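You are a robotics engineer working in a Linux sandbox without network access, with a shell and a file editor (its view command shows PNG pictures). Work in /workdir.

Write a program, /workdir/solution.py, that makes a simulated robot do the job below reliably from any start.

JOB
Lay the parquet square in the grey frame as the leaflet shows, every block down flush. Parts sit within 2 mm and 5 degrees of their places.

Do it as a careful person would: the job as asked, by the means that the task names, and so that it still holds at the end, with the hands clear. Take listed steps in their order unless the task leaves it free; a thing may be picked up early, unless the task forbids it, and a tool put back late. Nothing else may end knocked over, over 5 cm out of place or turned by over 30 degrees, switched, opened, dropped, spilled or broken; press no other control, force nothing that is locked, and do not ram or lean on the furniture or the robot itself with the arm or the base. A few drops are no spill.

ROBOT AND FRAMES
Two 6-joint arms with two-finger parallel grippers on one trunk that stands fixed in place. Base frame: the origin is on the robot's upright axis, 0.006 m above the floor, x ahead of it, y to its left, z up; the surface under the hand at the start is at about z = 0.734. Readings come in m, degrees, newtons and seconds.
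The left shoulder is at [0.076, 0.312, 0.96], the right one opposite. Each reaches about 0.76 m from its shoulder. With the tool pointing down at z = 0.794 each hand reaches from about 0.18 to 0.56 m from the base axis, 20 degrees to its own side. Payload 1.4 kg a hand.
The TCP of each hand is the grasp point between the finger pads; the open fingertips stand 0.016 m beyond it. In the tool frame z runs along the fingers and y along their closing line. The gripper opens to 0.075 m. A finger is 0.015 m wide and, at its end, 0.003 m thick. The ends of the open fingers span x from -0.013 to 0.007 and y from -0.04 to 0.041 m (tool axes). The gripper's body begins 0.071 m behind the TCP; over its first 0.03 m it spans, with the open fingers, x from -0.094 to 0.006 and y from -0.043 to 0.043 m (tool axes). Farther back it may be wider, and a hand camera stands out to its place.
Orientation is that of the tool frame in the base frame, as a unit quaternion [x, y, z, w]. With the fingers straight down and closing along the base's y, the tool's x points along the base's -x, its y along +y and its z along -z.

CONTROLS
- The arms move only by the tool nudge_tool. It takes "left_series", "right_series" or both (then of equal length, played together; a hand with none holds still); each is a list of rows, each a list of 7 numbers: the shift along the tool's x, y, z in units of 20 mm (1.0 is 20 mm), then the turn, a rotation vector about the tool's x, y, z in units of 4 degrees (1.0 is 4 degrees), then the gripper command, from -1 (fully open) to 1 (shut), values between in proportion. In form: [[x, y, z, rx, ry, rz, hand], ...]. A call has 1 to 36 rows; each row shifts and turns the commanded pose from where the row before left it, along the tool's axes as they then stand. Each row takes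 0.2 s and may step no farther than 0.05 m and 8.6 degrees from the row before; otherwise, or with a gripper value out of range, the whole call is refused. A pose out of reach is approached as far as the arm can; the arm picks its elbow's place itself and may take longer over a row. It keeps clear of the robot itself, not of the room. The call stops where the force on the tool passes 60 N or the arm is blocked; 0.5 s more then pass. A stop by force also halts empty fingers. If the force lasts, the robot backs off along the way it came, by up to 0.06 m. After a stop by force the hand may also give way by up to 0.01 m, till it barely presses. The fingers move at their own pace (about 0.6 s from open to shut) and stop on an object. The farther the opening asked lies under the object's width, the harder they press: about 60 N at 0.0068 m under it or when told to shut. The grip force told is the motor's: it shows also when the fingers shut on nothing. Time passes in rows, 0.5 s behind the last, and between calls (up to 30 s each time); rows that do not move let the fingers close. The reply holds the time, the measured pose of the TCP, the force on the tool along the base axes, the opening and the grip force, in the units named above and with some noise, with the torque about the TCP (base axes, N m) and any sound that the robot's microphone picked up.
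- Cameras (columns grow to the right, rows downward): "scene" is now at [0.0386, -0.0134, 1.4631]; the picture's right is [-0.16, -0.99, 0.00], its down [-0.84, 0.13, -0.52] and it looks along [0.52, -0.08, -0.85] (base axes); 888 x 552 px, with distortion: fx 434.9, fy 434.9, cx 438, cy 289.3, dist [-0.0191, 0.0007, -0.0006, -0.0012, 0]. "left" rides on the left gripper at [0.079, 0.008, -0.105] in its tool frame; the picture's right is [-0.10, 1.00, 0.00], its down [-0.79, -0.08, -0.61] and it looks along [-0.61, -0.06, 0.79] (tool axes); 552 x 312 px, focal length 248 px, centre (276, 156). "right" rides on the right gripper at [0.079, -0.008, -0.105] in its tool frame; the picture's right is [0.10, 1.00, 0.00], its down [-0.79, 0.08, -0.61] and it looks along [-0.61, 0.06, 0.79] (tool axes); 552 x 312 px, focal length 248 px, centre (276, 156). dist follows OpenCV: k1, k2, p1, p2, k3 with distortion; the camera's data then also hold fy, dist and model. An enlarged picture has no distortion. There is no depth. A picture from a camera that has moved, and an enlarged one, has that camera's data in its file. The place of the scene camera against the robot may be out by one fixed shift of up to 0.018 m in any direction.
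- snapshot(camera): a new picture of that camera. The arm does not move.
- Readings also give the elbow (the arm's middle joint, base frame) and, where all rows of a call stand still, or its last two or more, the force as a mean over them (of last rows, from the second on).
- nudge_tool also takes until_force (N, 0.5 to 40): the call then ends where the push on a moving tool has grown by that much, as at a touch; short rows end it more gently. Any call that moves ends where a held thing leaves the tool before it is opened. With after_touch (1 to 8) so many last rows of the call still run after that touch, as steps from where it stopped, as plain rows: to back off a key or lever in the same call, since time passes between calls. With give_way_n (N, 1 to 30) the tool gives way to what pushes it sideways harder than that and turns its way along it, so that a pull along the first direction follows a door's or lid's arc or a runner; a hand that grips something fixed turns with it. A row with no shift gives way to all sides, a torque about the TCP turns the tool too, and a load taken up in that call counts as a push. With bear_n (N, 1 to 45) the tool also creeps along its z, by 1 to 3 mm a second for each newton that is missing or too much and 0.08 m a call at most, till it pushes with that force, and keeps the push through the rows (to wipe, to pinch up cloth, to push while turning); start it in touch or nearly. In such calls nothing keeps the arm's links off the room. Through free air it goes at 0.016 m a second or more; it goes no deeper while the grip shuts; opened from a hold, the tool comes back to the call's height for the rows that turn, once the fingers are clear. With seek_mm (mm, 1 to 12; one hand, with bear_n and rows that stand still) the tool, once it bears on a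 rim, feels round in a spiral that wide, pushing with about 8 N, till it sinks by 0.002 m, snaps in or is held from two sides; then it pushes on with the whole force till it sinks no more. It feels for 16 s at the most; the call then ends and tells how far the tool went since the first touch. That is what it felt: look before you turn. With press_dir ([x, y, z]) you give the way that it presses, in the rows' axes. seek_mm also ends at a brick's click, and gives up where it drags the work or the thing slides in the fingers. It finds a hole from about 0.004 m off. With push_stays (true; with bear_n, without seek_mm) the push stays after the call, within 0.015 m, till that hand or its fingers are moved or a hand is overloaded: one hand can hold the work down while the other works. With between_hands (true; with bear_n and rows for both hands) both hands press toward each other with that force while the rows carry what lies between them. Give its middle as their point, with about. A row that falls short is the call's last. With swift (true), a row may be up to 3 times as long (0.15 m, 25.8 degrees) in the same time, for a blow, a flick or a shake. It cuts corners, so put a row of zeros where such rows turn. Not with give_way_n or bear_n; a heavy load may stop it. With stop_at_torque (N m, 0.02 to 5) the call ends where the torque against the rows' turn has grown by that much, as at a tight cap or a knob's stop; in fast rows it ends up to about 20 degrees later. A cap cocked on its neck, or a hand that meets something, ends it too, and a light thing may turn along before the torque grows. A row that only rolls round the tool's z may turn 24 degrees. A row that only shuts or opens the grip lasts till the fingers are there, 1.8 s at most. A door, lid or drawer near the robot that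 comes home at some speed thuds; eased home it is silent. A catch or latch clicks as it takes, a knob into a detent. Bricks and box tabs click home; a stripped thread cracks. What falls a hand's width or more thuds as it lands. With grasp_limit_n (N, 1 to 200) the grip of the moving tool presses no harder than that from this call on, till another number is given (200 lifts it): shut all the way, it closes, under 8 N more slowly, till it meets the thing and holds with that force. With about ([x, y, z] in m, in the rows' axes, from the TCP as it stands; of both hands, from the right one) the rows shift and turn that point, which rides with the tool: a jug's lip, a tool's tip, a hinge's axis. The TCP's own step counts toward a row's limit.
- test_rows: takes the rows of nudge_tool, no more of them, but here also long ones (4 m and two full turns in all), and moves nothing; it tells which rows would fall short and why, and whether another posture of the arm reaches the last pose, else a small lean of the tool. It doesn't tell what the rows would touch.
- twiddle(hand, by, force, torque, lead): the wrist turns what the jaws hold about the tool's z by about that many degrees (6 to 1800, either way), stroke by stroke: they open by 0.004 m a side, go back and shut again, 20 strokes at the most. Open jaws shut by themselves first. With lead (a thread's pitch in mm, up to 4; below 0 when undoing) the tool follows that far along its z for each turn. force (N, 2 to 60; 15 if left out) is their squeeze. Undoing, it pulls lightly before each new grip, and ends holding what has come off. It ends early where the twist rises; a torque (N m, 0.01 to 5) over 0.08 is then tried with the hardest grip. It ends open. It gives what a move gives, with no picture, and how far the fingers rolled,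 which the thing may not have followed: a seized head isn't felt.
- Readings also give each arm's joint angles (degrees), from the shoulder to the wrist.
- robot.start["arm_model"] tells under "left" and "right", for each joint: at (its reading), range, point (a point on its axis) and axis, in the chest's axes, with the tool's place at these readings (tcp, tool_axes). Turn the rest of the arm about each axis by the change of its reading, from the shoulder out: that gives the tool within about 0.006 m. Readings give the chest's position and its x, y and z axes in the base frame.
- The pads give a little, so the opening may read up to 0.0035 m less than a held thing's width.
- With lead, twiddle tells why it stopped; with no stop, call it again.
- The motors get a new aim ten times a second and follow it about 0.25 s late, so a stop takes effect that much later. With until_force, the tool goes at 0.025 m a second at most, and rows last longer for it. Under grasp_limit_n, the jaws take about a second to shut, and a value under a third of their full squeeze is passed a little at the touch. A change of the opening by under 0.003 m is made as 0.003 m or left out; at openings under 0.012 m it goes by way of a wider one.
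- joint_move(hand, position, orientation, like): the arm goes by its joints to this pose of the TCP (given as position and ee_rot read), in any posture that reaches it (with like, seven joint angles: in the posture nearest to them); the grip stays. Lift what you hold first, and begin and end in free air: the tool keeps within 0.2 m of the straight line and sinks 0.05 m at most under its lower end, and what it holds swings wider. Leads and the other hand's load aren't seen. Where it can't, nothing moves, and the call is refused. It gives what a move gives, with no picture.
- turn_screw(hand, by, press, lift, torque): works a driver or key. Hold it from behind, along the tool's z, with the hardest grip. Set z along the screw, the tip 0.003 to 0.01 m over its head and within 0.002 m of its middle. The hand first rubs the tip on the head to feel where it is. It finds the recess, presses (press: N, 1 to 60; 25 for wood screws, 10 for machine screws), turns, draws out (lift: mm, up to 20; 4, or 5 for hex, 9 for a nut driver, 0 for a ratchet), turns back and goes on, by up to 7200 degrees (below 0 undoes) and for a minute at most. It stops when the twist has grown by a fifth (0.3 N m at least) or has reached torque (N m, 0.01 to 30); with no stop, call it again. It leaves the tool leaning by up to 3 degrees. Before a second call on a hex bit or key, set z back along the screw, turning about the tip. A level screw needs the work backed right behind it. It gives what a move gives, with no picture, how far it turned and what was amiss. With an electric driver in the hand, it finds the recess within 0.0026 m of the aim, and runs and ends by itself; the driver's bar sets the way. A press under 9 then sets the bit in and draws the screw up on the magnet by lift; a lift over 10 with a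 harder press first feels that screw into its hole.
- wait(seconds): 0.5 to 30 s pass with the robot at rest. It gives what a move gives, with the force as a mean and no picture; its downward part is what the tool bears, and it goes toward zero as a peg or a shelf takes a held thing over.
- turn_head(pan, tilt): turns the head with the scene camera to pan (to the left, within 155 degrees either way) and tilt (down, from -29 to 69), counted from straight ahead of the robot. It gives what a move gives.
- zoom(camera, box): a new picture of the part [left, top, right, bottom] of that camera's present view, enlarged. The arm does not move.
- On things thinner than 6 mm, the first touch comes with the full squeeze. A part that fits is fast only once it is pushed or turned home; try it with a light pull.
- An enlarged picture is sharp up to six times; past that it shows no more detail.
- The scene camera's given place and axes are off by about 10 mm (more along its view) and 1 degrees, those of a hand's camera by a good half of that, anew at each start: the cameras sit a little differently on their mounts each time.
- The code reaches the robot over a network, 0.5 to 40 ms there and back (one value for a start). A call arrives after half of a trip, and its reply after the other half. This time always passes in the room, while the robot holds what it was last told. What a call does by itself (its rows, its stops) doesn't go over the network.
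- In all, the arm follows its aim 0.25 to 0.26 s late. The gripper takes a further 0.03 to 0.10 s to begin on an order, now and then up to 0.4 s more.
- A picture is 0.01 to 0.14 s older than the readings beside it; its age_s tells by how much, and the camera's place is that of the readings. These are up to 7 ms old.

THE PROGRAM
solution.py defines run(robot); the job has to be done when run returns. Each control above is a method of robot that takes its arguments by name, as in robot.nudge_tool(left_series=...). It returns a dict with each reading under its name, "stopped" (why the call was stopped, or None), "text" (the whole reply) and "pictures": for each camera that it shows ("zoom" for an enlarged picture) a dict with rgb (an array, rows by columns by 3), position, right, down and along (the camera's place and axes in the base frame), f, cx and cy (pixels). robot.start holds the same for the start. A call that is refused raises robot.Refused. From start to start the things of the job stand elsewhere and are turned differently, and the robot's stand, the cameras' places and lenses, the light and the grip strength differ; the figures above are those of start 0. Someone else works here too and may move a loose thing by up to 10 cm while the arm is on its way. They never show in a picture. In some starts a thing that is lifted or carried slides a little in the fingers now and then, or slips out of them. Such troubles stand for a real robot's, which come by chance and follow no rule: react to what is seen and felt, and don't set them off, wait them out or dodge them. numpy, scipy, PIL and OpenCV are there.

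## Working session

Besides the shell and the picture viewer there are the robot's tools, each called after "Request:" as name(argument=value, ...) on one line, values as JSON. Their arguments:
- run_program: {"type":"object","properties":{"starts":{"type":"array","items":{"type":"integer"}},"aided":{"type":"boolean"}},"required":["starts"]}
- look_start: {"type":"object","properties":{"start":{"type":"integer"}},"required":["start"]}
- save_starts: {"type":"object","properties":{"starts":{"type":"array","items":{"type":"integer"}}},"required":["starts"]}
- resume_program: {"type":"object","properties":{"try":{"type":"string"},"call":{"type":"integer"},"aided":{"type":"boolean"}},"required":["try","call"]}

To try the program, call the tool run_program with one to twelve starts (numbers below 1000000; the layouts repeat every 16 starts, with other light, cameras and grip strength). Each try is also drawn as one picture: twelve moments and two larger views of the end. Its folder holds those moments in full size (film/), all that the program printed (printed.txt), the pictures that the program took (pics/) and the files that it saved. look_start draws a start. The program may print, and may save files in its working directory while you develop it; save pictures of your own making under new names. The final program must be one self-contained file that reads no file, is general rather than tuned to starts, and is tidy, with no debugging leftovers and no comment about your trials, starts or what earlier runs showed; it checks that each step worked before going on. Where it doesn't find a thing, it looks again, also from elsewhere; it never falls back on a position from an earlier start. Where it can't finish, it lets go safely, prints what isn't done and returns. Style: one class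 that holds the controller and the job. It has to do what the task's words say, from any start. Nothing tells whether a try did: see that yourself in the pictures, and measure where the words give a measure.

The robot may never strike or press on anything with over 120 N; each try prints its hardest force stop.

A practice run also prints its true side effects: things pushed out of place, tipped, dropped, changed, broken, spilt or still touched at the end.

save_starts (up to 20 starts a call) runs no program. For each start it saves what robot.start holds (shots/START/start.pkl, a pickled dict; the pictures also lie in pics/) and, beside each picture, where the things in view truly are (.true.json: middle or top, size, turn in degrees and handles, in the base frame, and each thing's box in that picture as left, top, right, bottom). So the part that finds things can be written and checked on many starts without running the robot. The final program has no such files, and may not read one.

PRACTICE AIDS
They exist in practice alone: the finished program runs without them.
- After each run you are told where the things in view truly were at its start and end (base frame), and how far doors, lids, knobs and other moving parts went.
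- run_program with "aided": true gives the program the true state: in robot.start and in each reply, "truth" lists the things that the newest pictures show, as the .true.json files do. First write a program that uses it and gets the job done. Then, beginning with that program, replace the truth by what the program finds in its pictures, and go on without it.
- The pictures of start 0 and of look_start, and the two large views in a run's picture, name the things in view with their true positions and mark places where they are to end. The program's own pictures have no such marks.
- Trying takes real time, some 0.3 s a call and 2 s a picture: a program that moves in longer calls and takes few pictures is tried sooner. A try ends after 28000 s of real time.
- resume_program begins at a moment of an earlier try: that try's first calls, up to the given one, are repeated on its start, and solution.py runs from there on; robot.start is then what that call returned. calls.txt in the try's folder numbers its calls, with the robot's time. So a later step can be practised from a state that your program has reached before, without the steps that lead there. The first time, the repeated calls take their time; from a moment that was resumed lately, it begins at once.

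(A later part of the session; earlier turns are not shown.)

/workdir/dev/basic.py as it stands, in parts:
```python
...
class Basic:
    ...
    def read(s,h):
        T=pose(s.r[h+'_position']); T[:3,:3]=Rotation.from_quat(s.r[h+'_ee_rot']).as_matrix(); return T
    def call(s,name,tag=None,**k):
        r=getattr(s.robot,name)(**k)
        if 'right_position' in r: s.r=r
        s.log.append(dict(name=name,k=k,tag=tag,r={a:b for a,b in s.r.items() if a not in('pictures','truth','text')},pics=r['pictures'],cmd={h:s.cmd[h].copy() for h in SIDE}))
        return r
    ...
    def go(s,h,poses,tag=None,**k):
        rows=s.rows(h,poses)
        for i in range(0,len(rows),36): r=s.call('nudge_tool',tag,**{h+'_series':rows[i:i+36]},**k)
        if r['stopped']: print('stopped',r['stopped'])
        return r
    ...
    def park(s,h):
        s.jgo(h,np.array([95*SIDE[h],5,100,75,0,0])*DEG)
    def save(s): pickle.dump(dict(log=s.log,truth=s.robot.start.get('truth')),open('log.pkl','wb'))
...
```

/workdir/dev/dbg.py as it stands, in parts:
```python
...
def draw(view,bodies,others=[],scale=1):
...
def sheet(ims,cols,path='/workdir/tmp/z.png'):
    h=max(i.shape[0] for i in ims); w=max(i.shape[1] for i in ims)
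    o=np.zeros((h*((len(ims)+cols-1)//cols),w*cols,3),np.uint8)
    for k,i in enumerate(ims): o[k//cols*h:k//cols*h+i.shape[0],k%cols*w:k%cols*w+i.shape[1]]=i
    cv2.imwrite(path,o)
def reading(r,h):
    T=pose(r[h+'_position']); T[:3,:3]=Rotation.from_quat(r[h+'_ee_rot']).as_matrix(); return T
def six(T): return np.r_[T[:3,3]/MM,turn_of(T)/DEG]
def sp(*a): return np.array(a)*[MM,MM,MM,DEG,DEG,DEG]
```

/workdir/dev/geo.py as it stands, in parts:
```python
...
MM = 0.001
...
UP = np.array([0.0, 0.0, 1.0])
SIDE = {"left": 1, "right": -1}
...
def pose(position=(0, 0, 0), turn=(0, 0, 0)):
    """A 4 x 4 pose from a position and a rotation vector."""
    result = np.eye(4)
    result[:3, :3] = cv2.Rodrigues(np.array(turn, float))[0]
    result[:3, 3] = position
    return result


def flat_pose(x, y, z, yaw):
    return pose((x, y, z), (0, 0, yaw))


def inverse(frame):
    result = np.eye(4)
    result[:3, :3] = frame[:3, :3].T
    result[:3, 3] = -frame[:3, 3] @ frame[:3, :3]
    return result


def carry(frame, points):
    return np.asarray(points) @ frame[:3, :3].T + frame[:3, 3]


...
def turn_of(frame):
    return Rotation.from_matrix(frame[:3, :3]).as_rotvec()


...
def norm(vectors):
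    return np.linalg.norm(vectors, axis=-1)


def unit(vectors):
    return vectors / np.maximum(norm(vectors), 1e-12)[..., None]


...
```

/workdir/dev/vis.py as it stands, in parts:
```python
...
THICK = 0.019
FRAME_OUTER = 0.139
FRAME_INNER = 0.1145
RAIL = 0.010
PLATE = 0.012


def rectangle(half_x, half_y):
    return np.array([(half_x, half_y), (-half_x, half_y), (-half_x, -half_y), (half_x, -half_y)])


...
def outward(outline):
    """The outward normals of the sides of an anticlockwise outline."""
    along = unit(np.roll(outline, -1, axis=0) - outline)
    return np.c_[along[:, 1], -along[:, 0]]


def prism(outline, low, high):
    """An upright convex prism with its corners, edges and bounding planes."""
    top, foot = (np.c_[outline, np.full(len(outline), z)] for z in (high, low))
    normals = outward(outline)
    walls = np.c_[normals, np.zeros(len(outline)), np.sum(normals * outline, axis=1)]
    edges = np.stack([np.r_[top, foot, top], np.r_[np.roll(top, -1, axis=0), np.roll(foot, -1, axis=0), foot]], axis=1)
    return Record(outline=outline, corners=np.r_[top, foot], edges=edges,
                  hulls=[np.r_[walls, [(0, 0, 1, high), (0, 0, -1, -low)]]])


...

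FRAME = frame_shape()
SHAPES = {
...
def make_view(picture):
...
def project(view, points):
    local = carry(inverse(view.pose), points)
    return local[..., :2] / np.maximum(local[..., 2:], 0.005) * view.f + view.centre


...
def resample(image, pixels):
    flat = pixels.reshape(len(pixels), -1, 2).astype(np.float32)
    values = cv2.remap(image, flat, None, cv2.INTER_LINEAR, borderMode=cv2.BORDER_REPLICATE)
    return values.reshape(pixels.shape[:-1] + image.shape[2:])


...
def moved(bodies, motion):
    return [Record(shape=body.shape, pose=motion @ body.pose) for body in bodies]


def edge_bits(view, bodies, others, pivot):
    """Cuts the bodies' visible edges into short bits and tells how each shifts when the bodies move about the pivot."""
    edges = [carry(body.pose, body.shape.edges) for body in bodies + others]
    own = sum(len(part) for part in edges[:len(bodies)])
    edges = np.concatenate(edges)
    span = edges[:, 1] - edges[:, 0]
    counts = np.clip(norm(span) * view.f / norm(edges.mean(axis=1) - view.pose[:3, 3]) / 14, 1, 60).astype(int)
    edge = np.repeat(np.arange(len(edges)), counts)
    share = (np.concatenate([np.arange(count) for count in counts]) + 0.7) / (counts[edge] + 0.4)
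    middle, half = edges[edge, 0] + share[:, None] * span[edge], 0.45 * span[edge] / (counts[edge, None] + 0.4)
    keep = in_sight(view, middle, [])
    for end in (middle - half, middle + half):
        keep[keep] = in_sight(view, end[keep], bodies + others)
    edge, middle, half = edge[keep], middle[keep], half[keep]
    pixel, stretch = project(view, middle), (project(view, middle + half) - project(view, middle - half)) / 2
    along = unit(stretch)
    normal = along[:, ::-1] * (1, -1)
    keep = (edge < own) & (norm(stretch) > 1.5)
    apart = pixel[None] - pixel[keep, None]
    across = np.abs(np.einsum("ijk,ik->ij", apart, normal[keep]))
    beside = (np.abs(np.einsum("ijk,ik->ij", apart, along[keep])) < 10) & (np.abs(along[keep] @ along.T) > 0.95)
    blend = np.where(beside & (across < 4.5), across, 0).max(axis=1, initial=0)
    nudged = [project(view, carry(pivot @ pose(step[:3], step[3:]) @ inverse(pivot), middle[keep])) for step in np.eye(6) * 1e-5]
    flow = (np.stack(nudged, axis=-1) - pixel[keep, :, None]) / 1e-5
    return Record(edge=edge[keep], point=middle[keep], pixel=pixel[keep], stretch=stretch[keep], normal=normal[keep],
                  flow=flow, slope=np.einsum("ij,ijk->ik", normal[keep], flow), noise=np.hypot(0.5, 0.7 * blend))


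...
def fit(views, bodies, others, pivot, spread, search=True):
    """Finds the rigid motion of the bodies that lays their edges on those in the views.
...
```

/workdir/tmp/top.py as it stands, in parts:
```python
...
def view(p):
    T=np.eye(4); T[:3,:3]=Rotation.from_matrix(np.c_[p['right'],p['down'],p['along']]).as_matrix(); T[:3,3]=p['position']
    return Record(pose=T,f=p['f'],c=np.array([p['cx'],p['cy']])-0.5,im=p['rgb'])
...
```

View /workdir/tmp/z.png

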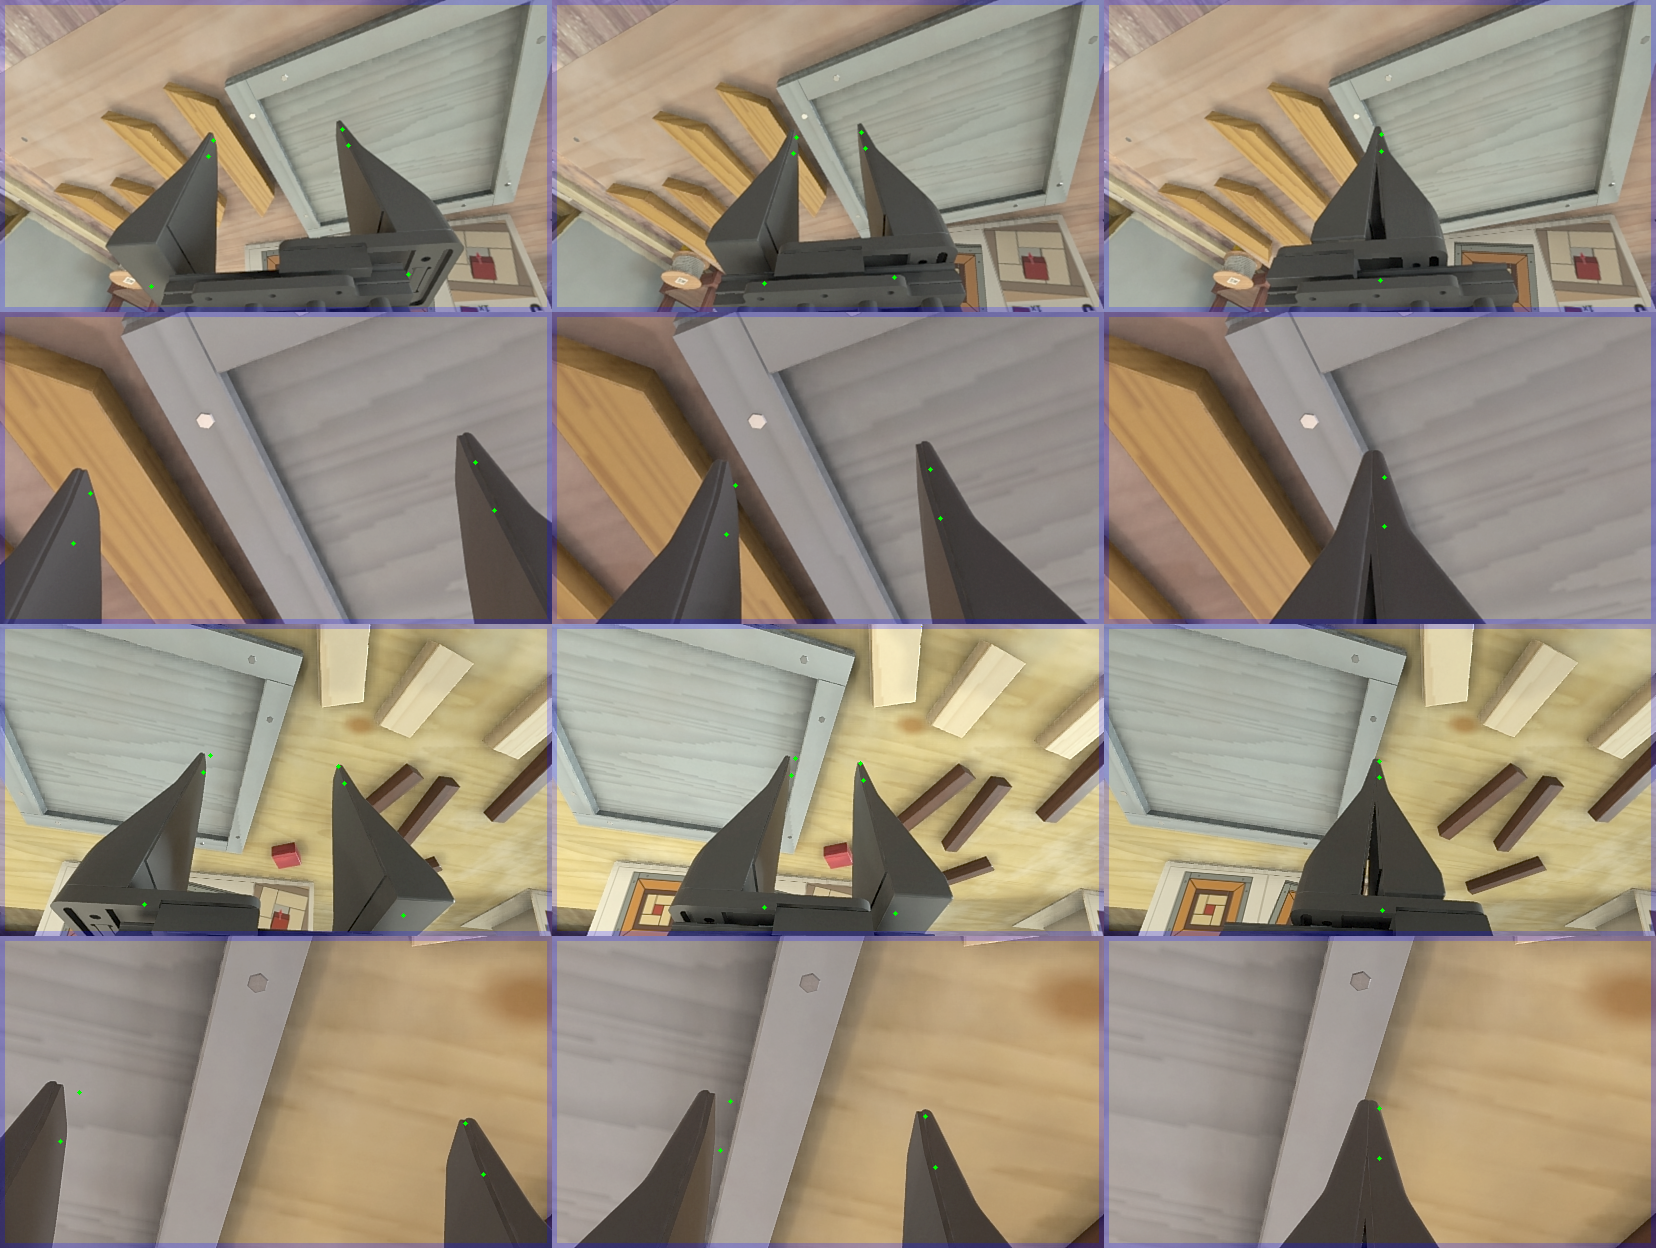

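```bash
cd /workdir
cat > tmp/e.py <<'E'
import sys,time; sys.path.insert(0,'dev')
from dbg import *
s,h=2,'left'
L=pickle.load(open(f'runs/006_start{s}/log.pkl','rb'))['log']
E=[e for e in L if e['tag']=='finger' and e['name']=='snapshot'][:4]
rows={}
for e in E:
    v=make_view(e['pics'][h]); T=reading(e['r'],h); g=e['r'][h+'_finger_gap']; v.pose=inverse(T)@v.pose
    al=unit(v.pose[:3,2]*[1,0,1]); ri=np.array([0,1.,0]); dn=np.cross(al,ri); eye=v.pose[:3,3]
    a=np.arange(-1,1,.001); b=np.arange(-.2,.35,.001)
    P=eye+al+a[None,:,None]*ri+b[:,None,None]*dn
    im=resample(v.image,project(v,P)); m=(im.max(2)<95)&(np.ptp(im,axis=2)<35)
    m=ndimage.binary_opening(m,np.ones((9,9))); lab,n=ndimage.label(m); big=np.argsort(-np.bincount(lab.ravel())[1:])[:2]+1
    big=sorted(big,key=lambda k:np.nonzero(lab==k)[1].mean())
    for sg,k in zip((-1,1),big):
        top=np.nonzero(lab==k)[0].min()
        for d in (8,35,70,105,150,200,260,320,380):
            xs=np.nonzero(lab[top+d]==k)[0]
            for nm,x in (('in',xs.max() if sg<0 else xs.min()),('out',xs.min() if sg<0 else xs.max())):
                rows.setdefault((sg,nm,d),[]).append((sg*g/2,a[x],b[top+d]))
M={}
for k in sorted(rows):
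    R=np.array(rows[k])[:3]; sl,c=np.polyfit(R[:,0],R[:,1],1); Z=1/sl
    M[k]=eye+Z*(al+c*ri+R[:,2].mean()*dn); R=np.array(rows[k]); print(k,M[k]/MM,(R[:,1]-sl*R[:,0]-c)*248)
pickle.dump(M,open('tmp/finger0.pkl','wb'))
E
python3 tmp/e.py
```

```text
Traceback (most recent call last):
  File "/workdir/tmp/e.py", line 18, in <module>
    xs=np.nonzero(lab[top+d]==k)[0]
                  ~~~^^^^^^^
IndexError: index 551 is out of bounds for axis 0 with size 550
```

```bash
cd /workdir; sed -i 's/(8,35,70,105,150,200,260,320,380)/(8,35,70,105,150,200,260,320,370)/; s/b=np.arange(-.2,.35,.001)/b=np.arange(-.2,.3,.001)/; s/im.max(2)<95/im.max(2)<100/' tmp/e.py; python3 tmp/e.py
```

```text
(-1, 'in', 8) [ -9.31 -26.27  52.1 ] [ 20.46 -42.06  21.6    8.18]
(-1, 'in', 35) [ -8.01 -20.83  40.51] [ 19.99 -41.08  21.1    6.9 ]
(-1, 'in', 70) [ 0.38  0.14 16.46] [  0.78  -1.61   0.83 -15.7 ]
(-1, 'in', 105) [ 6.01  5.07 -0.6 ] [ 1.   -2.06  1.06 -8.7 ]
(-1, 'in', 150) [ 11.14   9.64 -16.88] [  2.03  -4.17   2.14 -14.97]
(-1, 'in', 200) [ 17.05  13.85 -32.59] [  3.03  -6.22   3.19 -21.92]
(-1, 'in', 260) [ 22.1   17.51 -46.21] [  4.07  -8.36   4.29 -24.5 ]
(-1, 'in', 320) [ 27.44  20.43 -57.85] [  5.28 -10.85   5.57 -28.66]
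(-1, 'in', 370) [-28.76  -0.72 -14.5 ] [-0.42  0.86 -0.44 -2.14]
(-1, 'out', 8) [-36.89 -52.2  101.62] [ 19.03 -39.11  20.08  10.55]
(-1, 'out', 35) [  2.29 -19.66  23.11] [ 16.54 -34.01  17.46   1.88]
(-1, 'out', 70) [ 20.79  -3.92 -15.42] [ 14.02 -28.82  14.8   -6.96]
(-1, 'out', 105) [ 27.53   2.26 -31.79] [ 10.28 -21.13  10.85 -10.39]
(-1, 'out', 150) [ 30.08   4.65 -41.84] [ 4.23 -8.7   4.47 -9.95]
(-1, 'out', 200) [ 33.23   5.96 -51.82] [ -0.44   0.9   -0.46 -15.24]
(-1, 'out', 260) [ 28.94   0.35 -53.43] [ -0.97   1.99  -1.02 -12.45]
(-1, 'out', 320) [ 30.89  -0.69 -61.09] [ -0.33   0.68  -0.35 -16.94]
(-1, 'out', 370) [ 26.89  -5.51 -61.84] [ -0.74   1.53  -0.78 -11.16]
(1, 'in', 8) [-1319.87  2445.27  2674.55] [ 0.23 -0.48  0.25  3.  ]
(1, 'in', 35) [-1380.94  2433.88  2616.13] [ 0.32 -0.65  0.33  3.09]
(1, 'in', 70) [-1773.21  2889.08  3080.6 ] [ 0.28 -0.57  0.29  2.42]
(1, 'in', 105) [-2.35 -2.06 23.06] [ 0.03 -0.06  0.03  0.19]
(1, 'in', 150) [-9.94 -1.93 22.06] [-0.01  0.02 -0.01  0.02]
(1, 'in', 200) [-15.32  -1.84  16.3 ] [-0.05  0.1  -0.05 -0.15]
(1, 'in', 260) [-22.64  -1.58  10.64] [ 0.03 -0.06  0.03 -0.56]
(1, 'in', 320) [-27.31  -1.42   2.29] [ 0.07 -0.14  0.07  0.36]
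(1, 'in', 370) [-14.49  -5.22 -19.67] [-0.88  1.82 -0.93  8.22]
(1, 'out', 8) [  8470.06 -15915.41 -16788.61] [-0.04  0.08 -0.04 -0.42]
(1, 'out', 35) [  8862.53 -15805.38 -16486.69] [-0.04  0.08 -0.04 -0.42]
(1, 'out', 70) [-1.07e+17  1.79e+17  1.83e+17] [-0.   -0.   -0.   -0.25]
(1, 'out', 105) [ 4.66e+16 -7.34e+16 -7.41e+16] [ 0.    0.   -0.   -0.25]
(1, 'out', 150) [ 3.30e+16 -4.81e+16 -4.76e+16] [ 0.    0.    0.   -0.25]
(1, 'out', 200) [ 11260.92 -15016.79 -14641.62] [-0.04  0.08 -0.04 -0.42]
(1, 'out', 260) [ 12133.06 -14760.04 -13970.69] [-0.04  0.08 -0.04 -0.42]
(1, 'out', 320) [ 723963.58 -808612.7  -738961.62] [-0.08  0.17 -0.08 -0.34]
(1, 'out', 370) [ 3.68e+16 -3.83e+16 -3.41e+16] [ 0.  0. -0. -0.]
```

```bash
cd /workdir; cat > tmp/e.py <<'E'
import sys,time; sys.path.insert(0,'dev')
from dbg import *
MM_={}
for s,h in ((2,'left'),(3,'right')):
  L=pickle.load(open(f'runs/006_start{s}/log.pkl','rb'))['log']
  rows={}
  for tag in ('pose','sidehand'):
    E=[e for e in L if e['tag']==tag]; e=E[0]
    v=make_view(e['pics'][h]); T=reading(e['r'],h); g=e['r'][h+'_finger_gap']; v.pose=inverse(T)@v.pose
    v.image=np.percentile([e['pics'][h]['rgb'].mean(2) for e in E],70,axis=0).astype(np.float32)
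    al=unit(v.pose[:3,2]*[1,0,1]); ri=np.array([0,1.,0]); dn=np.cross(al,ri); eye=v.pose[:3,3]
    a=np.arange(-.8,.8,.001); b=np.arange(-.2,.3 if s==2 else .38,.001)
    P=eye+al+a[None,:,None]*ri+b[:,None,None]*dn
    im=resample(v.image,project(v,P)); m=im<88
    m=ndimage.binary_opening(m,np.ones((9,9))); lab,n=ndimage.label(m); big=np.argsort(-np.bincount(lab.ravel())[1:])[:2]+1
    big=sorted(big,key=lambda k:np.nonzero(lab==k)[1].mean())
    for sg,k in zip((-1,1),big):
        top=np.nonzero(lab==k)[0].min()
        for d in (12,50,105,150,250,350):
            xs=np.nonzero(lab[top+d]==k)[0]
            for nm,x in (('in',xs.max() if sg<0 else xs.min()),('out',xs.min() if sg<0 else xs.max())):
                rows.setdefault((sg,nm,d),[]).append((sg*g/2,a[x],b[top+d]))
  M={}
  for k in sorted(rows):
    R=np.array(rows[k])[:3]; sl,c=np.polyfit(R[:,0],R[:,1],1); Z=1/sl
    M[k]=eye+Z*(al+c*ri+R[:,2].mean()*dn)
  MM_[h]=M
for k in M: print(k,MM_['left'][k]/MM,M[k]/MM)
pickle.dump(MM_,open('tmp/finger0.pkl','wb'))
E
python3 tmp/e.py
```

```text
(-1, 'in', 12) [-1.87 -2.79 25.02] [ 2.32 -2.47 11.42]
(-1, 'in', 50) [-7.91 -2.34 23.62] [-3.73 -2.36 10.8 ]
(-1, 'in', 105) [-14.68  -2.49  18.4 ] [-10.6   -2.46   6.89]
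(-1, 'in', 150) [-18.59  -2.03  12.15] [-13.54  -2.29   0.52]
(-1, 'in', 250) [-29.82  -3.01   1.94] [-23.83  -2.88  -8.74]
(-1, 'in', 350) [-38.94  -3.36  -9.67] [-32.3   -3.52 -19.14]
(-1, 'out', 12) [ 1.33 -5.47 19.82] [ 4.01 -5.42  8.86]
(-1, 'out', 50) [ 1.79 -7.06  9.12] [ 3.81 -7.07  0.32]
(-1, 'out', 105) [ 2.06 -9.41 -3.89] [  3.97  -9.12 -11.19]
(-1, 'out', 150) [  1.75 -13.38 -12.54] [  4.55 -11.6  -19.97]
(-1, 'out', 250) [  2.61 -20.02 -30.29] [  4.31 -18.21 -34.9 ]
(-1, 'out', 350) [  3.67 -24.79 -44.53] [  4.12 -23.58 -47.03]
(1, 'in', 12) [-0.97 -1.89 24.13] [-1.6  -1.26 16.67]
(1, 'in', 50) [-7.66 -1.63 23.81] [-7.34 -1.73 15.19]
(1, 'in', 105) [-14.44  -1.63  18.59] [-13.77  -1.73  10.23]
(1, 'in', 150) [-19.98  -1.47  14.33] [-19.82  -1.38   7.06]
(1, 'in', 250) [-28.7   -1.37   1.25] [-29.84  -0.91  -3.65]
(1, 'in', 350) [-40.62  -0.17  -7.92] [-38.63  -0.51 -14.73]
(1, 'out', 12) [ 0.94  1.27 21.01] [ 0.86  1.48 12.97]
(1, 'out', 50) [ 1.43  3.1  10.15] [1.38 2.89 3.13]
(1, 'out', 105) [ 1.73  5.53 -3.02] [ 1.21  4.85 -8.25]
(1, 'out', 150) [  1.44   9.34 -11.77] [  0.49   7.8  -15.82]
(1, 'out', 250) [  2.34  16.25 -29.72] [  1.13  14.02 -32.3 ]
(1, 'out', 350) [  1.45  21.78 -42.47] [  2.42  18.41 -46.01]
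```

```bash
cd /workdir
cat > solution.py <<'E'
import sys; sys.path.insert(0,'/workdir/dev')
from basic import *
def run(robot):
    b=Basic(robot)
    for h in SIDE:
        for g in (-1,-0.3,0.4):
            b.grip[h]=g; b.go(h,[b.cmd[h]]*2)
            b.call('zoom','finger',camera=h,box=[110,75,442,263])
        b.park(h)
    b.call('turn_head',pan=b.r['head pan, tilt'][0]*0.7+2,tilt=58)
    r=b.call('snapshot',camera='scene'); robot.start['truth']=r['truth']
    for y in (150,290):
        for x in (70,290,510):
            b.call('zoom','tile',camera='scene',box=[x,y,x+300,y+185])
    b.save()
E
```

```text
(no output)
```

Request:
run_program(starts=[8,9,10,11,12,13,14,15], aided=true)

```text
start 8: the program ran to its end; ended at 16 s after 22 calls; force stops 0; side effects: none; picture: runs/007_start8/film.png
truly, at the start (base frame, m): oak border middle [0.475, -0.131, 0.756], turned 6.0 degrees; oak border middle [0.594, -0.205, 0.756], turned 3.0 degrees; oak border middle [0.525, -0.295, 0.756], turned 14.0 degrees; oak border middle [0.523, -0.377, 0.756], turned -179.0 degrees; walnut strip middle [0.461, 0.224, 0.756], turned 14.0 degrees; walnut strip middle [0.457, 0.367, 0.756], turned 9.0 degrees; walnut strip middle [0.48, 0.434, 0.756], turned 8.0 degrees; walnut strip middle [0.471, 0.475, 0.756], turned 15.0 degrees; maple block middle [0.236, 0.388, 0.756], turned -71.0 degrees; maple block middle [0.352, 0.272, 0.756], turned -110.0 degrees; maple block middle [0.258, 0.275, 0.756], turned 55.0 degrees; maple block middle [0.458, 0.542, 0.756], turned -32.0 degrees; cherry square middle [0.343, 0.453, 0.756], turned -177.0 degrees; leaflet middle [0.717, 0.224, 0.88], turned -70.0 degrees
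truly, at the end (base frame, m): oak border middle [0.475, -0.131, 0.756], turned 6.0 degrees; oak border middle [0.594, -0.205, 0.756], turned 3.0 degrees; oak border middle [0.525, -0.295, 0.756], turned 14.0 degrees; oak border middle [0.523, -0.377, 0.756], turned -179.0 degrees; walnut strip middle [0.461, 0.224, 0.756], turned 14.0 degrees; walnut strip middle [0.457, 0.367, 0.756], turned 9.0 degrees; walnut strip middle [0.48, 0.434, 0.756], turned 8.0 degrees; walnut strip middle [0.471, 0.475, 0.756], turned 15.0 degrees; maple block middle [0.236, 0.388, 0.756], turned -71.0 degrees; maple block middle [0.352, 0.272, 0.756], turned -110.0 degrees; maple block middle [0.258, 0.275, 0.756], turned 55.0 degrees; maple block middle [0.458, 0.542, 0.756], turned -32.0 degrees; cherry square middle [0.343, 0.453, 0.756], turned -177.0 degrees; stripped gear middle [0.153, 0.782, 0.751], turned -48.0 degrees; blue tray middle [0.295, 0.741, 0.759], turned -82.0 degrees

start 9: the program ran to its end; ended at 16 s after 22 calls; force stops 0; side effects: none; picture: runs/007_start9/film.png
truly, at the start (base frame, m): oak border middle [0.483, -0.132, 0.745], turned -169.0 degrees; oak border middle [0.43, -0.231, 0.745], turned 6.0 degrees; oak border middle [0.397, -0.294, 0.745], turned 3.0 degrees; oak border middle [0.393, -0.385, 0.745], turned 1.0 degrees; walnut strip middle [0.403, 0.212, 0.745], turned -6.0 degrees; walnut strip middle [0.647, 0.476, 0.745], turned 109.0 degrees; walnut strip middle [0.384, 0.425, 0.745], turned 7.0 degrees; walnut strip middle [0.455, 0.537, 0.745], turned 31.0 degrees; maple block middle [0.233, 0.057, 0.745], turned 177.0 degrees; maple block middle [0.229, 0.173, 0.745], turned 103.0 degrees; maple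 block middle [0.243, 0.518, 0.745], turned -158.0 degrees; maple block middle [0.37, 0.317, 0.745], turned -162.0 degrees; cherry square middle [0.546, 0.323, 0.745], turned 179.0 degrees
truly, at the end (base frame, m): oak border middle [0.483, -0.132, 0.745], turned -169.0 degrees; oak border middle [0.43, -0.231, 0.745], turned 6.0 degrees; oak border middle [0.397, -0.294, 0.745], turned 3.0 degrees; oak border middle [0.393, -0.385, 0.745], turned 1.0 degrees; walnut strip middle [0.403, 0.212, 0.745], turned -6.0 degrees; walnut strip middle [0.647, 0.476, 0.745], turned 109.0 degrees; walnut strip middle [0.384, 0.425, 0.745], turned 7.0 degrees; walnut strip middle [0.455, 0.537, 0.745], turned 31.0 degrees; maple block middle [0.233, 0.057, 0.745], turned 177.0 degrees; maple block middle [0.229, 0.173, 0.745], turned 103.0 degrees; maple block middle [0.243, 0.518, 0.745], turned -158.0 degrees; maple block middle [0.37, 0.317, 0.745], turned -162.0 degrees; cherry square middle [0.546, 0.323, 0.745], turned 179.0 degrees; stripped gear middle [0.215, 0.827, 0.74], turned -57.0 degrees

start 10: the program ran to its end; ended at 15 s after 22 calls; force stops 0; side effects: none; picture: runs/007_start10/film.png
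truly, at the start (base frame, m): oak border middle [0.444, -0.128, 0.751], turned -152.0 degrees; oak border middle [0.481, -0.214, 0.751], turned 8.0 degrees; oak border middle [0.479, -0.311, 0.751], turned -154.0 degrees; oak border middle [0.545, -0.374, 0.751], turned -166.0 degrees; walnut strip middle [0.47, 0.242, 0.751], turned -174.0 degrees; walnut strip middle [0.528, 0.4, 0.751], turned -8.0 degrees; walnut strip middle [0.464, 0.476, 0.751], turned 4.0 degrees; walnut strip middle [0.407, 0.513, 0.751], turned 14.0 degrees; maple block middle [0.327, 0.564, 0.751], turned -103.0 degrees; maple block middle [0.214, 0.244, 0.751], turned 149.0 degrees; maple block middle [0.262, 0.355, 0.751], turned -172.0 degrees; maple block middle [0.222, 0.464, 0.751], turned -83.0 degrees; cherry square middle [0.328, 0.209, 0.751], turned -140.0 degrees; leaflet middle [0.7, 0.136, 0.874], turned -77.0 degrees
truly, at the end (base frame, m): oak border middle [0.444, -0.128, 0.751], turned -152.0 degrees; oak border middle [0.481, -0.214, 0.751], turned 8.0 degrees; oak border middle [0.479, -0.311, 0.751], turned -154.0 degrees; oak border middle [0.545, -0.374, 0.751], turned -166.0 degrees; walnut strip middle [0.47, 0.242, 0.751], turned -174.0 degrees; walnut strip middle [0.528, 0.4, 0.751], turned -8.0 degrees; walnut strip middle [0.464, 0.476, 0.751], turned 4.0 degrees; walnut strip middle [0.407, 0.513, 0.751], turned 14.0 degrees; maple block middle [0.327, 0.564, 0.751], turned -103.0 degrees; maple block middle [0.214, 0.244, 0.751], turned 149.0 degrees; maple block middle [0.262, 0.355, 0.751], turned -172.0 degrees; maple block middle [0.222, 0.464, 0.751], turned -83.0 degrees; cherry square middle [0.328, 0.209, 0.751], turned -140.0 degrees;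 blue tray middle [0.216, 0.747, 0.754], turned -79.0 degrees

start 11: the program ran to its end; ended at 15 s after 22 calls; force stops 0; side effects: none; picture: runs/007_start11/film.png
truly, at the start (base frame, m): oak border middle [0.479, -0.28, 0.752], turned 8.0 degrees; oak border middle [0.455, -0.364, 0.752], turned 1.0 degrees; oak border middle [0.512, -0.427, 0.752], turned -2.0 degrees; oak border middle [0.574, -0.52, 0.752], turned -8.0 degrees; walnut strip middle [0.51, 0.127, 0.752], turned -86.0 degrees; walnut strip middle [0.712, 0.234, 0.752], turned 9.0 degrees; walnut strip middle [0.55, 0.268, 0.752], turned -173.0 degrees; walnut strip middle [0.548, 0.352, 0.752], turned -10.0 degrees; maple block middle [0.517, 0.464, 0.752], turned 95.0 degrees; maple block middle [0.405, 0.233, 0.752], turned 27.0 degrees; maple block middle [0.422, 0.384, 0.752], turned -149.0 degrees; maple block middle [0.683, 0.128, 0.752], turned 20.0 degrees; cherry square middle [0.382, 0.077, 0.752], turned 57.0 degrees; stripped gear middle [0.392, 0.699, 0.747], turned -61.0 degrees; blue tray middle [0.521, 0.626, 0.755], turned -95.0 degrees
truly, at the end (base frame, m): oak border middle [0.479, -0.28, 0.752], turned 8.0 degrees; oak border middle [0.455, -0.364, 0.752], turned 1.0 degrees; oak border middle [0.512, -0.427, 0.752], turned -2.0 degrees; oak border middle [0.574, -0.52, 0.752], turned -8.0 degrees; walnut strip middle [0.51, 0.127, 0.752], turned -86.0 degrees; walnut strip middle [0.712, 0.234, 0.752], turned 9.0 degrees; walnut strip middle [0.55, 0.268, 0.752], turned -173.0 degrees; walnut strip middle [0.548, 0.352, 0.752], turned -10.0 degrees; maple block middle [0.517, 0.464, 0.752], turned 95.0 degrees; maple block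 middle [0.405, 0.233, 0.752], turned 27.0 degrees; maple block middle [0.422, 0.384, 0.752], turned -149.0 degrees; maple block middle [0.683, 0.128, 0.752], turned 20.0 degrees; cherry square middle [0.382, 0.077, 0.752], turned 57.0 degrees; stripped gear middle [0.392, 0.699, 0.747], turned -61.0 degrees

start 12: the program ran to its end; ended at 16 s after 22 calls; force stops 0; side effects: none; picture: runs/007_start12/film.png
truly, at the start (base frame, m): oak border middle [0.312, -0.293, 0.757], turned -20.0 degrees; oak border middle [0.345, -0.385, 0.757], turned -7.0 degrees; oak border middle [0.254, -0.435, 0.757], turned 170.0 degrees; oak border middle [0.3, -0.52, 0.757], turned 164.0 degrees; walnut strip middle [0.566, 0.156, 0.757], turned -150.0 degrees; walnut strip middle [0.485, 0.071, 0.757], turned -174.0 degrees; walnut strip middle [0.656, 0.352, 0.757], turned -99.0 degrees; walnut strip middle [0.522, 0.412, 0.757], turned 34.0 degrees; maple block middle [0.348, 0.196, 0.757], turned -127.0 degrees; maple block middle [0.348, 0.322, 0.757], turned -88.0 degrees; maple block middle [0.453, 0.248, 0.757], turned 74.0 degrees; maple block middle [0.27, 0.252, 0.757], turned 77.0 degrees; cherry square middle [0.278, 0.042, 0.757], turned -89.0 degrees; stripped gear middle [0.372, 0.683, 0.752], turned -68.0 degrees; blue tray middle [0.49, 0.595, 0.76], turned -102.0 degrees; leaflet middle [0.697, -0.278, 0.88], turned -90.0 degrees
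truly, at the end (base frame, m): oak border middle [0.312, -0.293, 0.757], turned -20.0 degrees; oak border middle [0.345, -0.385, 0.757], turned -7.0 degrees; oak border middle [0.254, -0.435, 0.757], turned 170.0 degrees; oak border middle [0.3, -0.52, 0.757], turned 164.0 degrees; walnut strip middle [0.566, 0.156, 0.757], turned -150.0 degrees; walnut strip middle [0.485, 0.071, 0.757], turned -174.0 degrees; walnut strip middle [0.656, 0.352, 0.757], turned -99.0 degrees; walnut strip middle [0.522, 0.412, 0.757], turned 34.0 degrees; maple block middle [0.348, 0.196, 0.757], turned -127.0 degrees; maple block middle [0.348, 0.322, 0.757], turned -88.0 degrees; maple block middle [0.453, 0.248, 0.757], turned 74.0 degrees; maple block middle [0.27, 0.252, 0.757], turned 77.0 degrees; cherry square middle [0.278, 0.042, 0.757], turned -89.0 degrees; stripped gear middle [0.372, 0.683, 0.752], turned -68.0 degrees

start 13: the program ran to its end; ended at 17 s after 22 calls; force stops 0; side effects: none; picture: runs/007_start13/film.png
truly, at the start (base frame, m): oak border middle [0.446, -0.179, 0.742], turned 3.0 degrees; oak border middle [0.456, -0.246, 0.742], turned -2.0 degrees; oak border middle [0.446, -0.318, 0.742], turned -10.0 degrees; oak border middle [0.457, -0.4, 0.742], turned -4.0 degrees; walnut strip middle [0.444, 0.246, 0.742], turned 43.0 degrees; walnut strip middle [0.601, 0.203, 0.742], turned -69.0 degrees; walnut strip middle [0.571, 0.325, 0.742], turned 173.0 degrees; walnut strip middle [0.527, 0.512, 0.742], turned -61.0 degrees; maple block middle [0.287, 0.189, 0.742], turned 62.0 degrees; maple block middle [0.421, 0.573, 0.742], turned 81.0 degrees; maple block middle [0.338, 0.348, 0.742], turned 56.0 degrees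; maple block middle [0.354, 0.514, 0.742], turned -82.0 degrees; cherry square middle [0.609, 0.456, 0.742], turned 18.0 degrees
truly, at the end (base frame, m): oak border middle [0.446, -0.179, 0.742], turned 3.0 degrees; oak border middle [0.456, -0.246, 0.742], turned -2.0 degrees; oak border middle [0.446, -0.318, 0.742], turned -10.0 degrees; oak border middle [0.457, -0.4, 0.742], turned -4.0 degrees; walnut strip middle [0.444, 0.246, 0.742], turned 43.0 degrees; walnut strip middle [0.601, 0.203, 0.742], turned -69.0 degrees; walnut strip middle [0.571, 0.325, 0.742], turned 173.0 degrees; walnut strip middle [0.527, 0.512, 0.742], turned -61.0 degrees; maple block middle [0.287, 0.189, 0.742], turned 62.0 degrees; maple block middle [0.421, 0.573, 0.742], turned 81.0 degrees; maple block middle [0.338, 0.348, 0.742], turned 56.0 degrees; maple block middle [0.354, 0.514, 0.742], turned -82.0 degrees; cherry square middle [0.609, 0.456, 0.742], turned 18.0 degrees

start 14: the program ran to its end; ended at 18 s after 22 calls; force stops 0; side effects: none; picture: runs/007_start14/film.png
truly, at the start (base frame, m): oak border middle [0.488, -0.199, 0.758], turned 9.0 degrees; oak border middle [0.409, -0.3, 0.758], turned 4.0 degrees; oak border middle [0.451, -0.373, 0.758], turned 14.0 degrees; oak border middle [0.602, -0.41, 0.758], turned 7.0 degrees; walnut strip middle [0.424, 0.241, 0.758], turned 13.0 degrees; walnut strip middle [0.237, 0.261, 0.758], turned 176.0 degrees; walnut strip middle [0.453, 0.175, 0.758], turned -16.0 degrees; walnut strip middle [0.395, 0.362, 0.758], turned 147.0 degrees; maple block middle [0.217, 0.08, 0.758], turned -19.0 degrees; maple block middle [0.324, 0.505, 0.758], turned 122.0 degrees; maple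 block middle [0.295, 0.133, 0.758], turned -76.0 degrees; maple block middle [0.257, 0.34, 0.758], turned -179.0 degrees; cherry square middle [0.256, -0.057, 0.758], turned -56.0 degrees
truly, at the end (base frame, m): oak border middle [0.488, -0.199, 0.758], turned 9.0 degrees; oak border middle [0.409, -0.3, 0.758], turned 4.0 degrees; oak border middle [0.451, -0.373, 0.758], turned 14.0 degrees; oak border middle [0.602, -0.41, 0.758], turned 7.0 degrees; walnut strip middle [0.424, 0.241, 0.758], turned 13.0 degrees; walnut strip middle [0.237, 0.261, 0.758], turned 176.0 degrees; walnut strip middle [0.453, 0.175, 0.758], turned -16.0 degrees; walnut strip middle [0.395, 0.362, 0.758], turned 147.0 degrees; maple block middle [0.217, 0.08, 0.758], turned -19.0 degrees; maple block middle [0.324, 0.505, 0.758], turned 122.0 degrees; maple block middle [0.295, 0.133, 0.758], turned -76.0 degrees; maple block middle [0.257, 0.34, 0.758], turned -179.0 degrees; cherry square middle [0.256, -0.057, 0.758], turned -56.0 degrees; blue tray middle [0.254, 0.67, 0.761], turned -82.0 degrees

start 15: the program ran to its end; ended at 16 s after 22 calls; force stops 0; side effects: none; picture: runs/007_start15/film.png
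truly, at the start (base frame, m): oak border middle [0.57, -0.232, 0.754], turned -9.0 degrees; oak border middle [0.366, -0.17, 0.754], turned 93.0 degrees; oak border middle [0.581, -0.387, 0.754], turned -6.0 degrees; oak border middle [0.622, -0.462, 0.754], turned 2.0 degrees; walnut strip middle [0.494, 0.195, 0.754], turned 2.0 degrees; walnut strip middle [0.574, 0.142, 0.754], turned -173.0 degrees; walnut strip middle [0.56, 0.291, 0.754], turned -156.0 degrees; walnut strip middle [0.631, 0.404, 0.754], turned 160.0 degrees; maple block middle [0.356, 0.334, 0.754], turned -105.0 degrees; maple block middle [0.343, 0.089, 0.754], turned 135.0 degrees; maple block middle [0.37, 0.203, 0.754], turned 50.0 degrees; maple block middle [0.482, 0.504, 0.754], turned -75.0 degrees; cherry square middle [0.415, 0.122, 0.754], turned -178.0 degrees; blue tray middle [0.47, 0.664, 0.757], turned -92.0 degrees; stripped gear middle [0.337, 0.729, 0.749], turned -58.0 degrees
truly, at the end (base frame, m): oak border middle [0.57, -0.232, 0.754], turned -9.0 degrees; oak border middle [0.366, -0.17, 0.754], turned 93.0 degrees; oak border middle [0.581, -0.387, 0.754], turned -6.0 degrees; oak border middle [0.622, -0.462, 0.754], turned 2.0 degrees; walnut strip middle [0.494, 0.195, 0.754], turned 2.0 degrees; walnut strip middle [0.574, 0.142, 0.754], turned -173.0 degrees; walnut strip middle [0.56, 0.291, 0.754], turned -156.0 degrees; walnut strip middle [0.631, 0.404, 0.754], turned 160.0 degrees; maple block middle [0.356, 0.334, 0.754], turned -105.0 degrees; maple block middle [0.343, 0.089, 0.754], turned 135.0 degrees; maple block middle [0.37, 0.203, 0.754], turned 50.0 degrees; maple block middle [0.482, 0.504, 0.754], turned -75.0 degrees; cherry square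 middle [0.415, 0.122, 0.754], turned -178.0 degrees; stripped gear middle [0.337, 0.729, 0.749], turned -58.0 degrees
```

```bash
cd /workdir; python3 - <<'E'
s=open('dev/vis.py').read()
a=s.index('def prism('); b=s.index('FRAME = frame_shape()')
s=s[:a]+'''def prism(outline, low, high, chamfer=CHAMFER):
    """An upright convex prism with its corners, edges and bounding planes; its top edges are chamfered."""
    top, foot = (np.c_[outline, np.full(len(outline), z)] for z in (high - abs(chamfer), low))
    normals = outward(outline)
    walls = np.c_[normals, np.zeros(len(outline)), np.sum(normals * outline, axis=1)]
    edges = np.stack([np.r_[top, foot, top], np.r_[np.roll(top, -1, axis=0), np.roll(foot, -1, axis=0), foot]], axis=1)
    bevels = np.r_[np.c_[-chamfer * normals, np.full(len(outline), abs(chamfer))], np.zeros((2 * len(outline), 3))]
    return Record(outline=outline, corners=np.r_[top + abs(chamfer) * UP, foot], edges=edges, bevels=bevels,
                  hulls=[np.r_[walls, [(0, 0, 1, high - abs(chamfer)), (0, 0, -1, -low)]]])


def frame_shape():
    """The grey frame, with its origin in the middle of its floor."""
    plate = prism(rectangle(PLATE_HALF, PLATE_HALF), -PLATE, 0, 0)
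    outer = prism(rectangle(FRAME_OUTER, FRAME_OUTER), 0, RAIL, 0)
    inner = prism(rectangle(FRAME_INNER, FRAME_INNER), 0, RAIL, -RAIL_CHAMFER)
    rail = rectangle(FRAME_OUTER, (FRAME_OUTER - FRAME_INNER) / 2) + (0, (FRAME_OUTER + FRAME_INNER) / 2)
    rails = [prism(rail @ flat_pose(0, 0, 0, k * np.pi / 2)[:2, :2].T, 0, RAIL, RAIL_CHAMFER) for k in range(4)]
    return Record(outline=plate.outline, corners=np.r_[outer.corners[:4], plate.corners[4:]],
                  edges=np.r_[outer.edges[:4], plate.edges[4:8], inner.edges[:8]],
                  bevels=np.r_[np.zeros((8, 3)), inner.bevels[:8]], hulls=plate.hulls + [part.hulls[0] for part in rails])


'''+s[b:]
s=s.replace("PLATE = 0.012\n","PLATE = 0.012\nPLATE_HALF = 0.1395\nCHAMFER = 0.0008\nRAIL_CHAMFER = 0.001\n").replace("FRAME_OUTER = 0.139","FRAME_OUTER = 0.1385")
s=s.replace('''def edge_bits(''','''def apparent_edges(view, body):
    """The body's edges; where a chamfer faces away from the camera, its upper border makes the outline."""
    shape = body.shape
    sight = carry(inverse(body.pose), view.pose[:3, 3]) - shape.edges[:, 0]
    averted = np.sum(sight * shape.bevels * (-1, -1, 1), axis=1) < 0
    return carry(body.pose, shape.edges + (shape.bevels * averted[:, None])[:, None])


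def edge_bits(''').replace("edges = [carry(body.pose, body.shape.edges) for body in bodies + others]","edges = [apparent_edges(view, body) for body in bodies + others]")
open('dev/vis.py','w').write(s)
E
cat > tmp/ba.py <<'E'
import sys; sys.path.insert(0,'dev')
from dbg import *
def ba_step(groups,make,theta,prior0,prior_s,search,minsup=.5):
    """group: Record(views,pose,spread,...); make(theta,g)->bodies at g.pose"""
    n=len(theta); H=np.diag(prior_s**-2.); b=H@(prior0-theta); sup=[];res=[]
    for g in groups:
        Js=[];Ts=[];fs=[];ws=[]
        for views,extra in g.sets:
            B=make(theta,g,extra)
            r=fit(views,B,g.others,g.pose,g.spread,search); sup.append(r.support)
            if r.support<minsup: continue
            if search: g.pose=r.motion@g.pose; break
            B0=make(theta,g,extra); k=0
            alt=[make(theta+np.eye(n)[i]*1e-5,g,extra) for i in range(n)]+[moved(B0,g.pose@pose(d[:3],d[3:])@inverse(g.pose)) for d in np.eye(6)*1e-5]
            for v,bits in r.pairs:
                m=len(bits.edge); px=bits.pixel+bits.normal*r.found[k:k+m,None]
                def dist(Bs):
                    e=np.concatenate([apparent_edges(v,x) for x in Bs])[bits.edge]; e=carry(inverse(v.pose),e)
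                    l=np.cross(e[:,0],e[:,1]); return v.f*(np.sum(l[:,:2]*(px-v.centre)/v.f,1)+l[:,2])/norm(l[:,:2])
                d0=dist(B0); J=np.array([(dist(a)-d0)/1e-5 for a in alt]).T
                Ts.append(J[:,:n]);Js.append(J[:,n:]);fs.append(d0);ws.append(r.weight[k:k+m]); k+=m
            res.append(r.miss); g.last=r
        if not Js: continue
        J,T,f,w=map(np.concatenate,(Js,Ts,fs,ws))
        d=inverse(g.pose0)@g.pose; cur=np.r_[d[:3,3],turn_of(d)]
        A=(J.T*w)@J+np.diag(g.spread**-2.); C=(J.T*w)@T; a=-(J.T*w)@f-cur/g.spread**2
        g.sol=(np.linalg.solve(A,a),np.linalg.solve(A,C))
        H+=(T.T*w)@T-C.T@g.sol[1]; b+=-(T.T*w)@f-C.T@g.sol[0]
    if search: print('support',np.round(sup,2)); return theta
    dt=np.linalg.solve(H,b)
    for g in groups:
        if getattr(g,'sol',None) is not None:
            d=g.sol[0]-g.sol[1]@dt; g.pose=g.pose@pose(d[:3],d[3:]); g.sol=None
    print('sup %.3f min %.2f medres %.3f step %.3f'%(np.mean(sup),np.min(sup),np.median(np.abs(np.concatenate(res))),np.abs(dt).max()/MM))
    ba_step.sd=np.sqrt(np.diag(np.linalg.inv(H)))
    return theta+dt
E
cat > tmp/f.py <<'E'
import sys; sys.path.insert(0,'tmp')
from ba import *
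M=pickle.load(open('tmp/finger0.pkl','rb'))
ds=(12,50,105,150,250,350)
th=[]
for sg in (-1,1):
    P=[(M['left'][sg,'out',d]+M['right'][sg,'out',d])/2 for d in ds[::-1]]+[(M['left'][sg,'in',d]+M['right'][sg,'in',d])/2 for d in (12,50,150,350)]
    P=np.array(P)+[0,2*MM,0]; P[:6,0]=2*MM; P[6:,1]=0.3*MM*sg
    P=np.r_[P,[P[5]+np.array([.3,-sg*.8,1.5])*MM,P[6]+np.array([.8,sg*.6,1.3])*MM]]
    th.append(P)
th=np.array(th).ravel(); th0=th.copy()
IDX=[(0,1),(1,2),(2,3),(3,4),(4,5),(6,7),(7,8),(8,9),(10,11)]
def make(th,g,gap):
    P=th.reshape(2,-1,3)
    return [Record(shape=Record(edges=p[np.array(IDX)],bevels=np.zeros((len(IDX),3)),hulls=[]),pose=g.pose@pose((0,sg*gap/2,0))) for p,sg in zip(P,(-1,1))]
G=[]
for f in [f'runs/007_start{s}/log.pkl' for s in range(8,16)]+['runs/006_start2/log.pkl','runs/006_start3/log.pkl']:
    L=pickle.load(open(f,'rb'))['log']
    for h in SIDE:
        sets=[]
        for e in L:
            if e['tag']=='finger' and e['k']['camera']==h and e['name']=='zoom' and e['r'][h+'_finger_gap']>.02:
                v=make_view(e['pics']['zoom']); v.pose=inverse(reading(e['r'],h))@v.pose; sets.append(([v],e['r'][h+'_finger_gap']))
        for s_ in sets: s_[0][0].pose=sets[0][0][0].pose
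        if sets: G.append(Record(sets=sets,pose=np.eye(4),pose0=np.eye(4),spread=sp(4,4,5,.6,.6,.6),others=[],h=h,f=f))
print([s[1] for s in G[0].sets],[s[1] for s in G[3].sets])
for it in range(12):
    th=ba_step(G,make,th,th0,np.full(len(th),3*MM),it in (0,4))
print(th.reshape(2,-1,3).transpose(1,0,2).reshape(-1,6)/MM)
for g in G: print(g.h,six(g.pose))
pickle.dump((th,[(g.f,g.h,g.pose) for g in G]),open('tmp/finger1.pkl','wb'))
sheet([draw(s[0][0],make(th,g,s[1])) for g in (G[1],G[6]) for s in g.sets],3)
E
python3 tmp/f.py
```

```text
[0.075, 0.0489, 0.0231] [0.075, 0.049, 0.023]
support [0.79 0.85 0.75 0.76 0.77 0.71 0.85 0.73 0.75 0.77 0.7  0.71 0.79 0.77 0.68 0.74 0.64 0.75]
sup 0.799 min 0.64 medres 0.533 step 5.333
sup 0.930 min 0.87 medres 0.089 step 1.674
sup 0.976 min 0.93 medres 0.064 step 2.624
support [1.   1.   1.   0.95 0.98 0.98 1.   0.95 1.   1.   1.   1.   0.98 1.   1.   1.   1.   1.  ]
sup 0.990 min 0.95 medres 0.060 step 1.213
sup 0.989 min 0.96 medres 0.051 step 1.067
sup 0.993 min 0.97 medres 0.050 step 1.027
sup 0.983 min 0.96 medres 0.050 step 1.327
sup 0.982 min 0.96 medres 0.047 step 0.738
sup 0.985 min 0.96 medres 0.049 step 1.015
sup 0.977 min 0.96 medres 0.049 step 0.579
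[[  4.65 -22.59 -45.59   4.36  21.88 -44.32]
 [  4.54 -17.26 -32.6    4.32  16.45 -31.28]
 [  4.65 -10.04 -15.69   4.41   8.93 -13.52]
 [  4.36  -7.69  -9.38   4.16   7.36  -9.1 ]
 [  4.31  -5.21   4.68   4.16   4.58   6.53]
 [  4.39  -3.45  14.32   4.22   2.71  16.86]
 [  0.24  -0.25  18.03  -1.2   -0.1   17.97]
 [ -6.63  -0.17  17.59  -6.91  -0.11  17.75]
 [-19.27  -0.27   4.06 -19.15  -0.13   4.14]
 [-35.81  -1.42 -14.16 -36.18   1.02 -14.44]
 [  4.65  -2.53  16.25   2.91   2.87  19.19]
 [  4.27  -0.67  20.08   0.02   1.25  22.33]]
left [-1.59  0.92 -0.33 -0.02  0.49  0.58]
right [-1.22  9.23 -0.93 -0.26 -0.41 -0.32]
left [ 6.23 -3.86 -4.26  0.14  0.16 -0.3 ]
right [12.54 -3.98 -3.73  0.23  0.8   0.48]
left [ 7.69  1.43 -6.81  0.12 -0.37  0.7 ]
right [ 8.11 -4.54 -9.21 -0.69  0.16  0.29]
left [-2.72  1.76  5.46  0.53 -0.15 -0.19]
right [ 9.46 -2.72 -9.39  0.81 -0.36 -0.18]
left [ 2.03 -2.93 -5.04 -0.08 -0.54 -0.12]
right [-3.73  0.81  0.55 -0.52  0.3  -0.54]
left [ 7.78  2.7  -9.2  -0.18 -0.06  0.12]
right [13.29 -0.15 -5.49 -0.54  0.01  0.38]
left [ 3.46 -0.17  3.7   0.62  0.24 -0.08]
right [-1.01  3.68 -1.03 -0.32 -0.4  -0.2 ]
left [ 1.8  -3.62 -6.    0.73 -0.08  0.09]
right [ 5.11 -2.31 -1.65 -0.34 -0.03 -0.32]
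left [-2.47 -1.91  6.19  0.09 -0.4  -0.45]
right [-1.15 -2.49 -3.8  -0.38  0.22  0.07]
```

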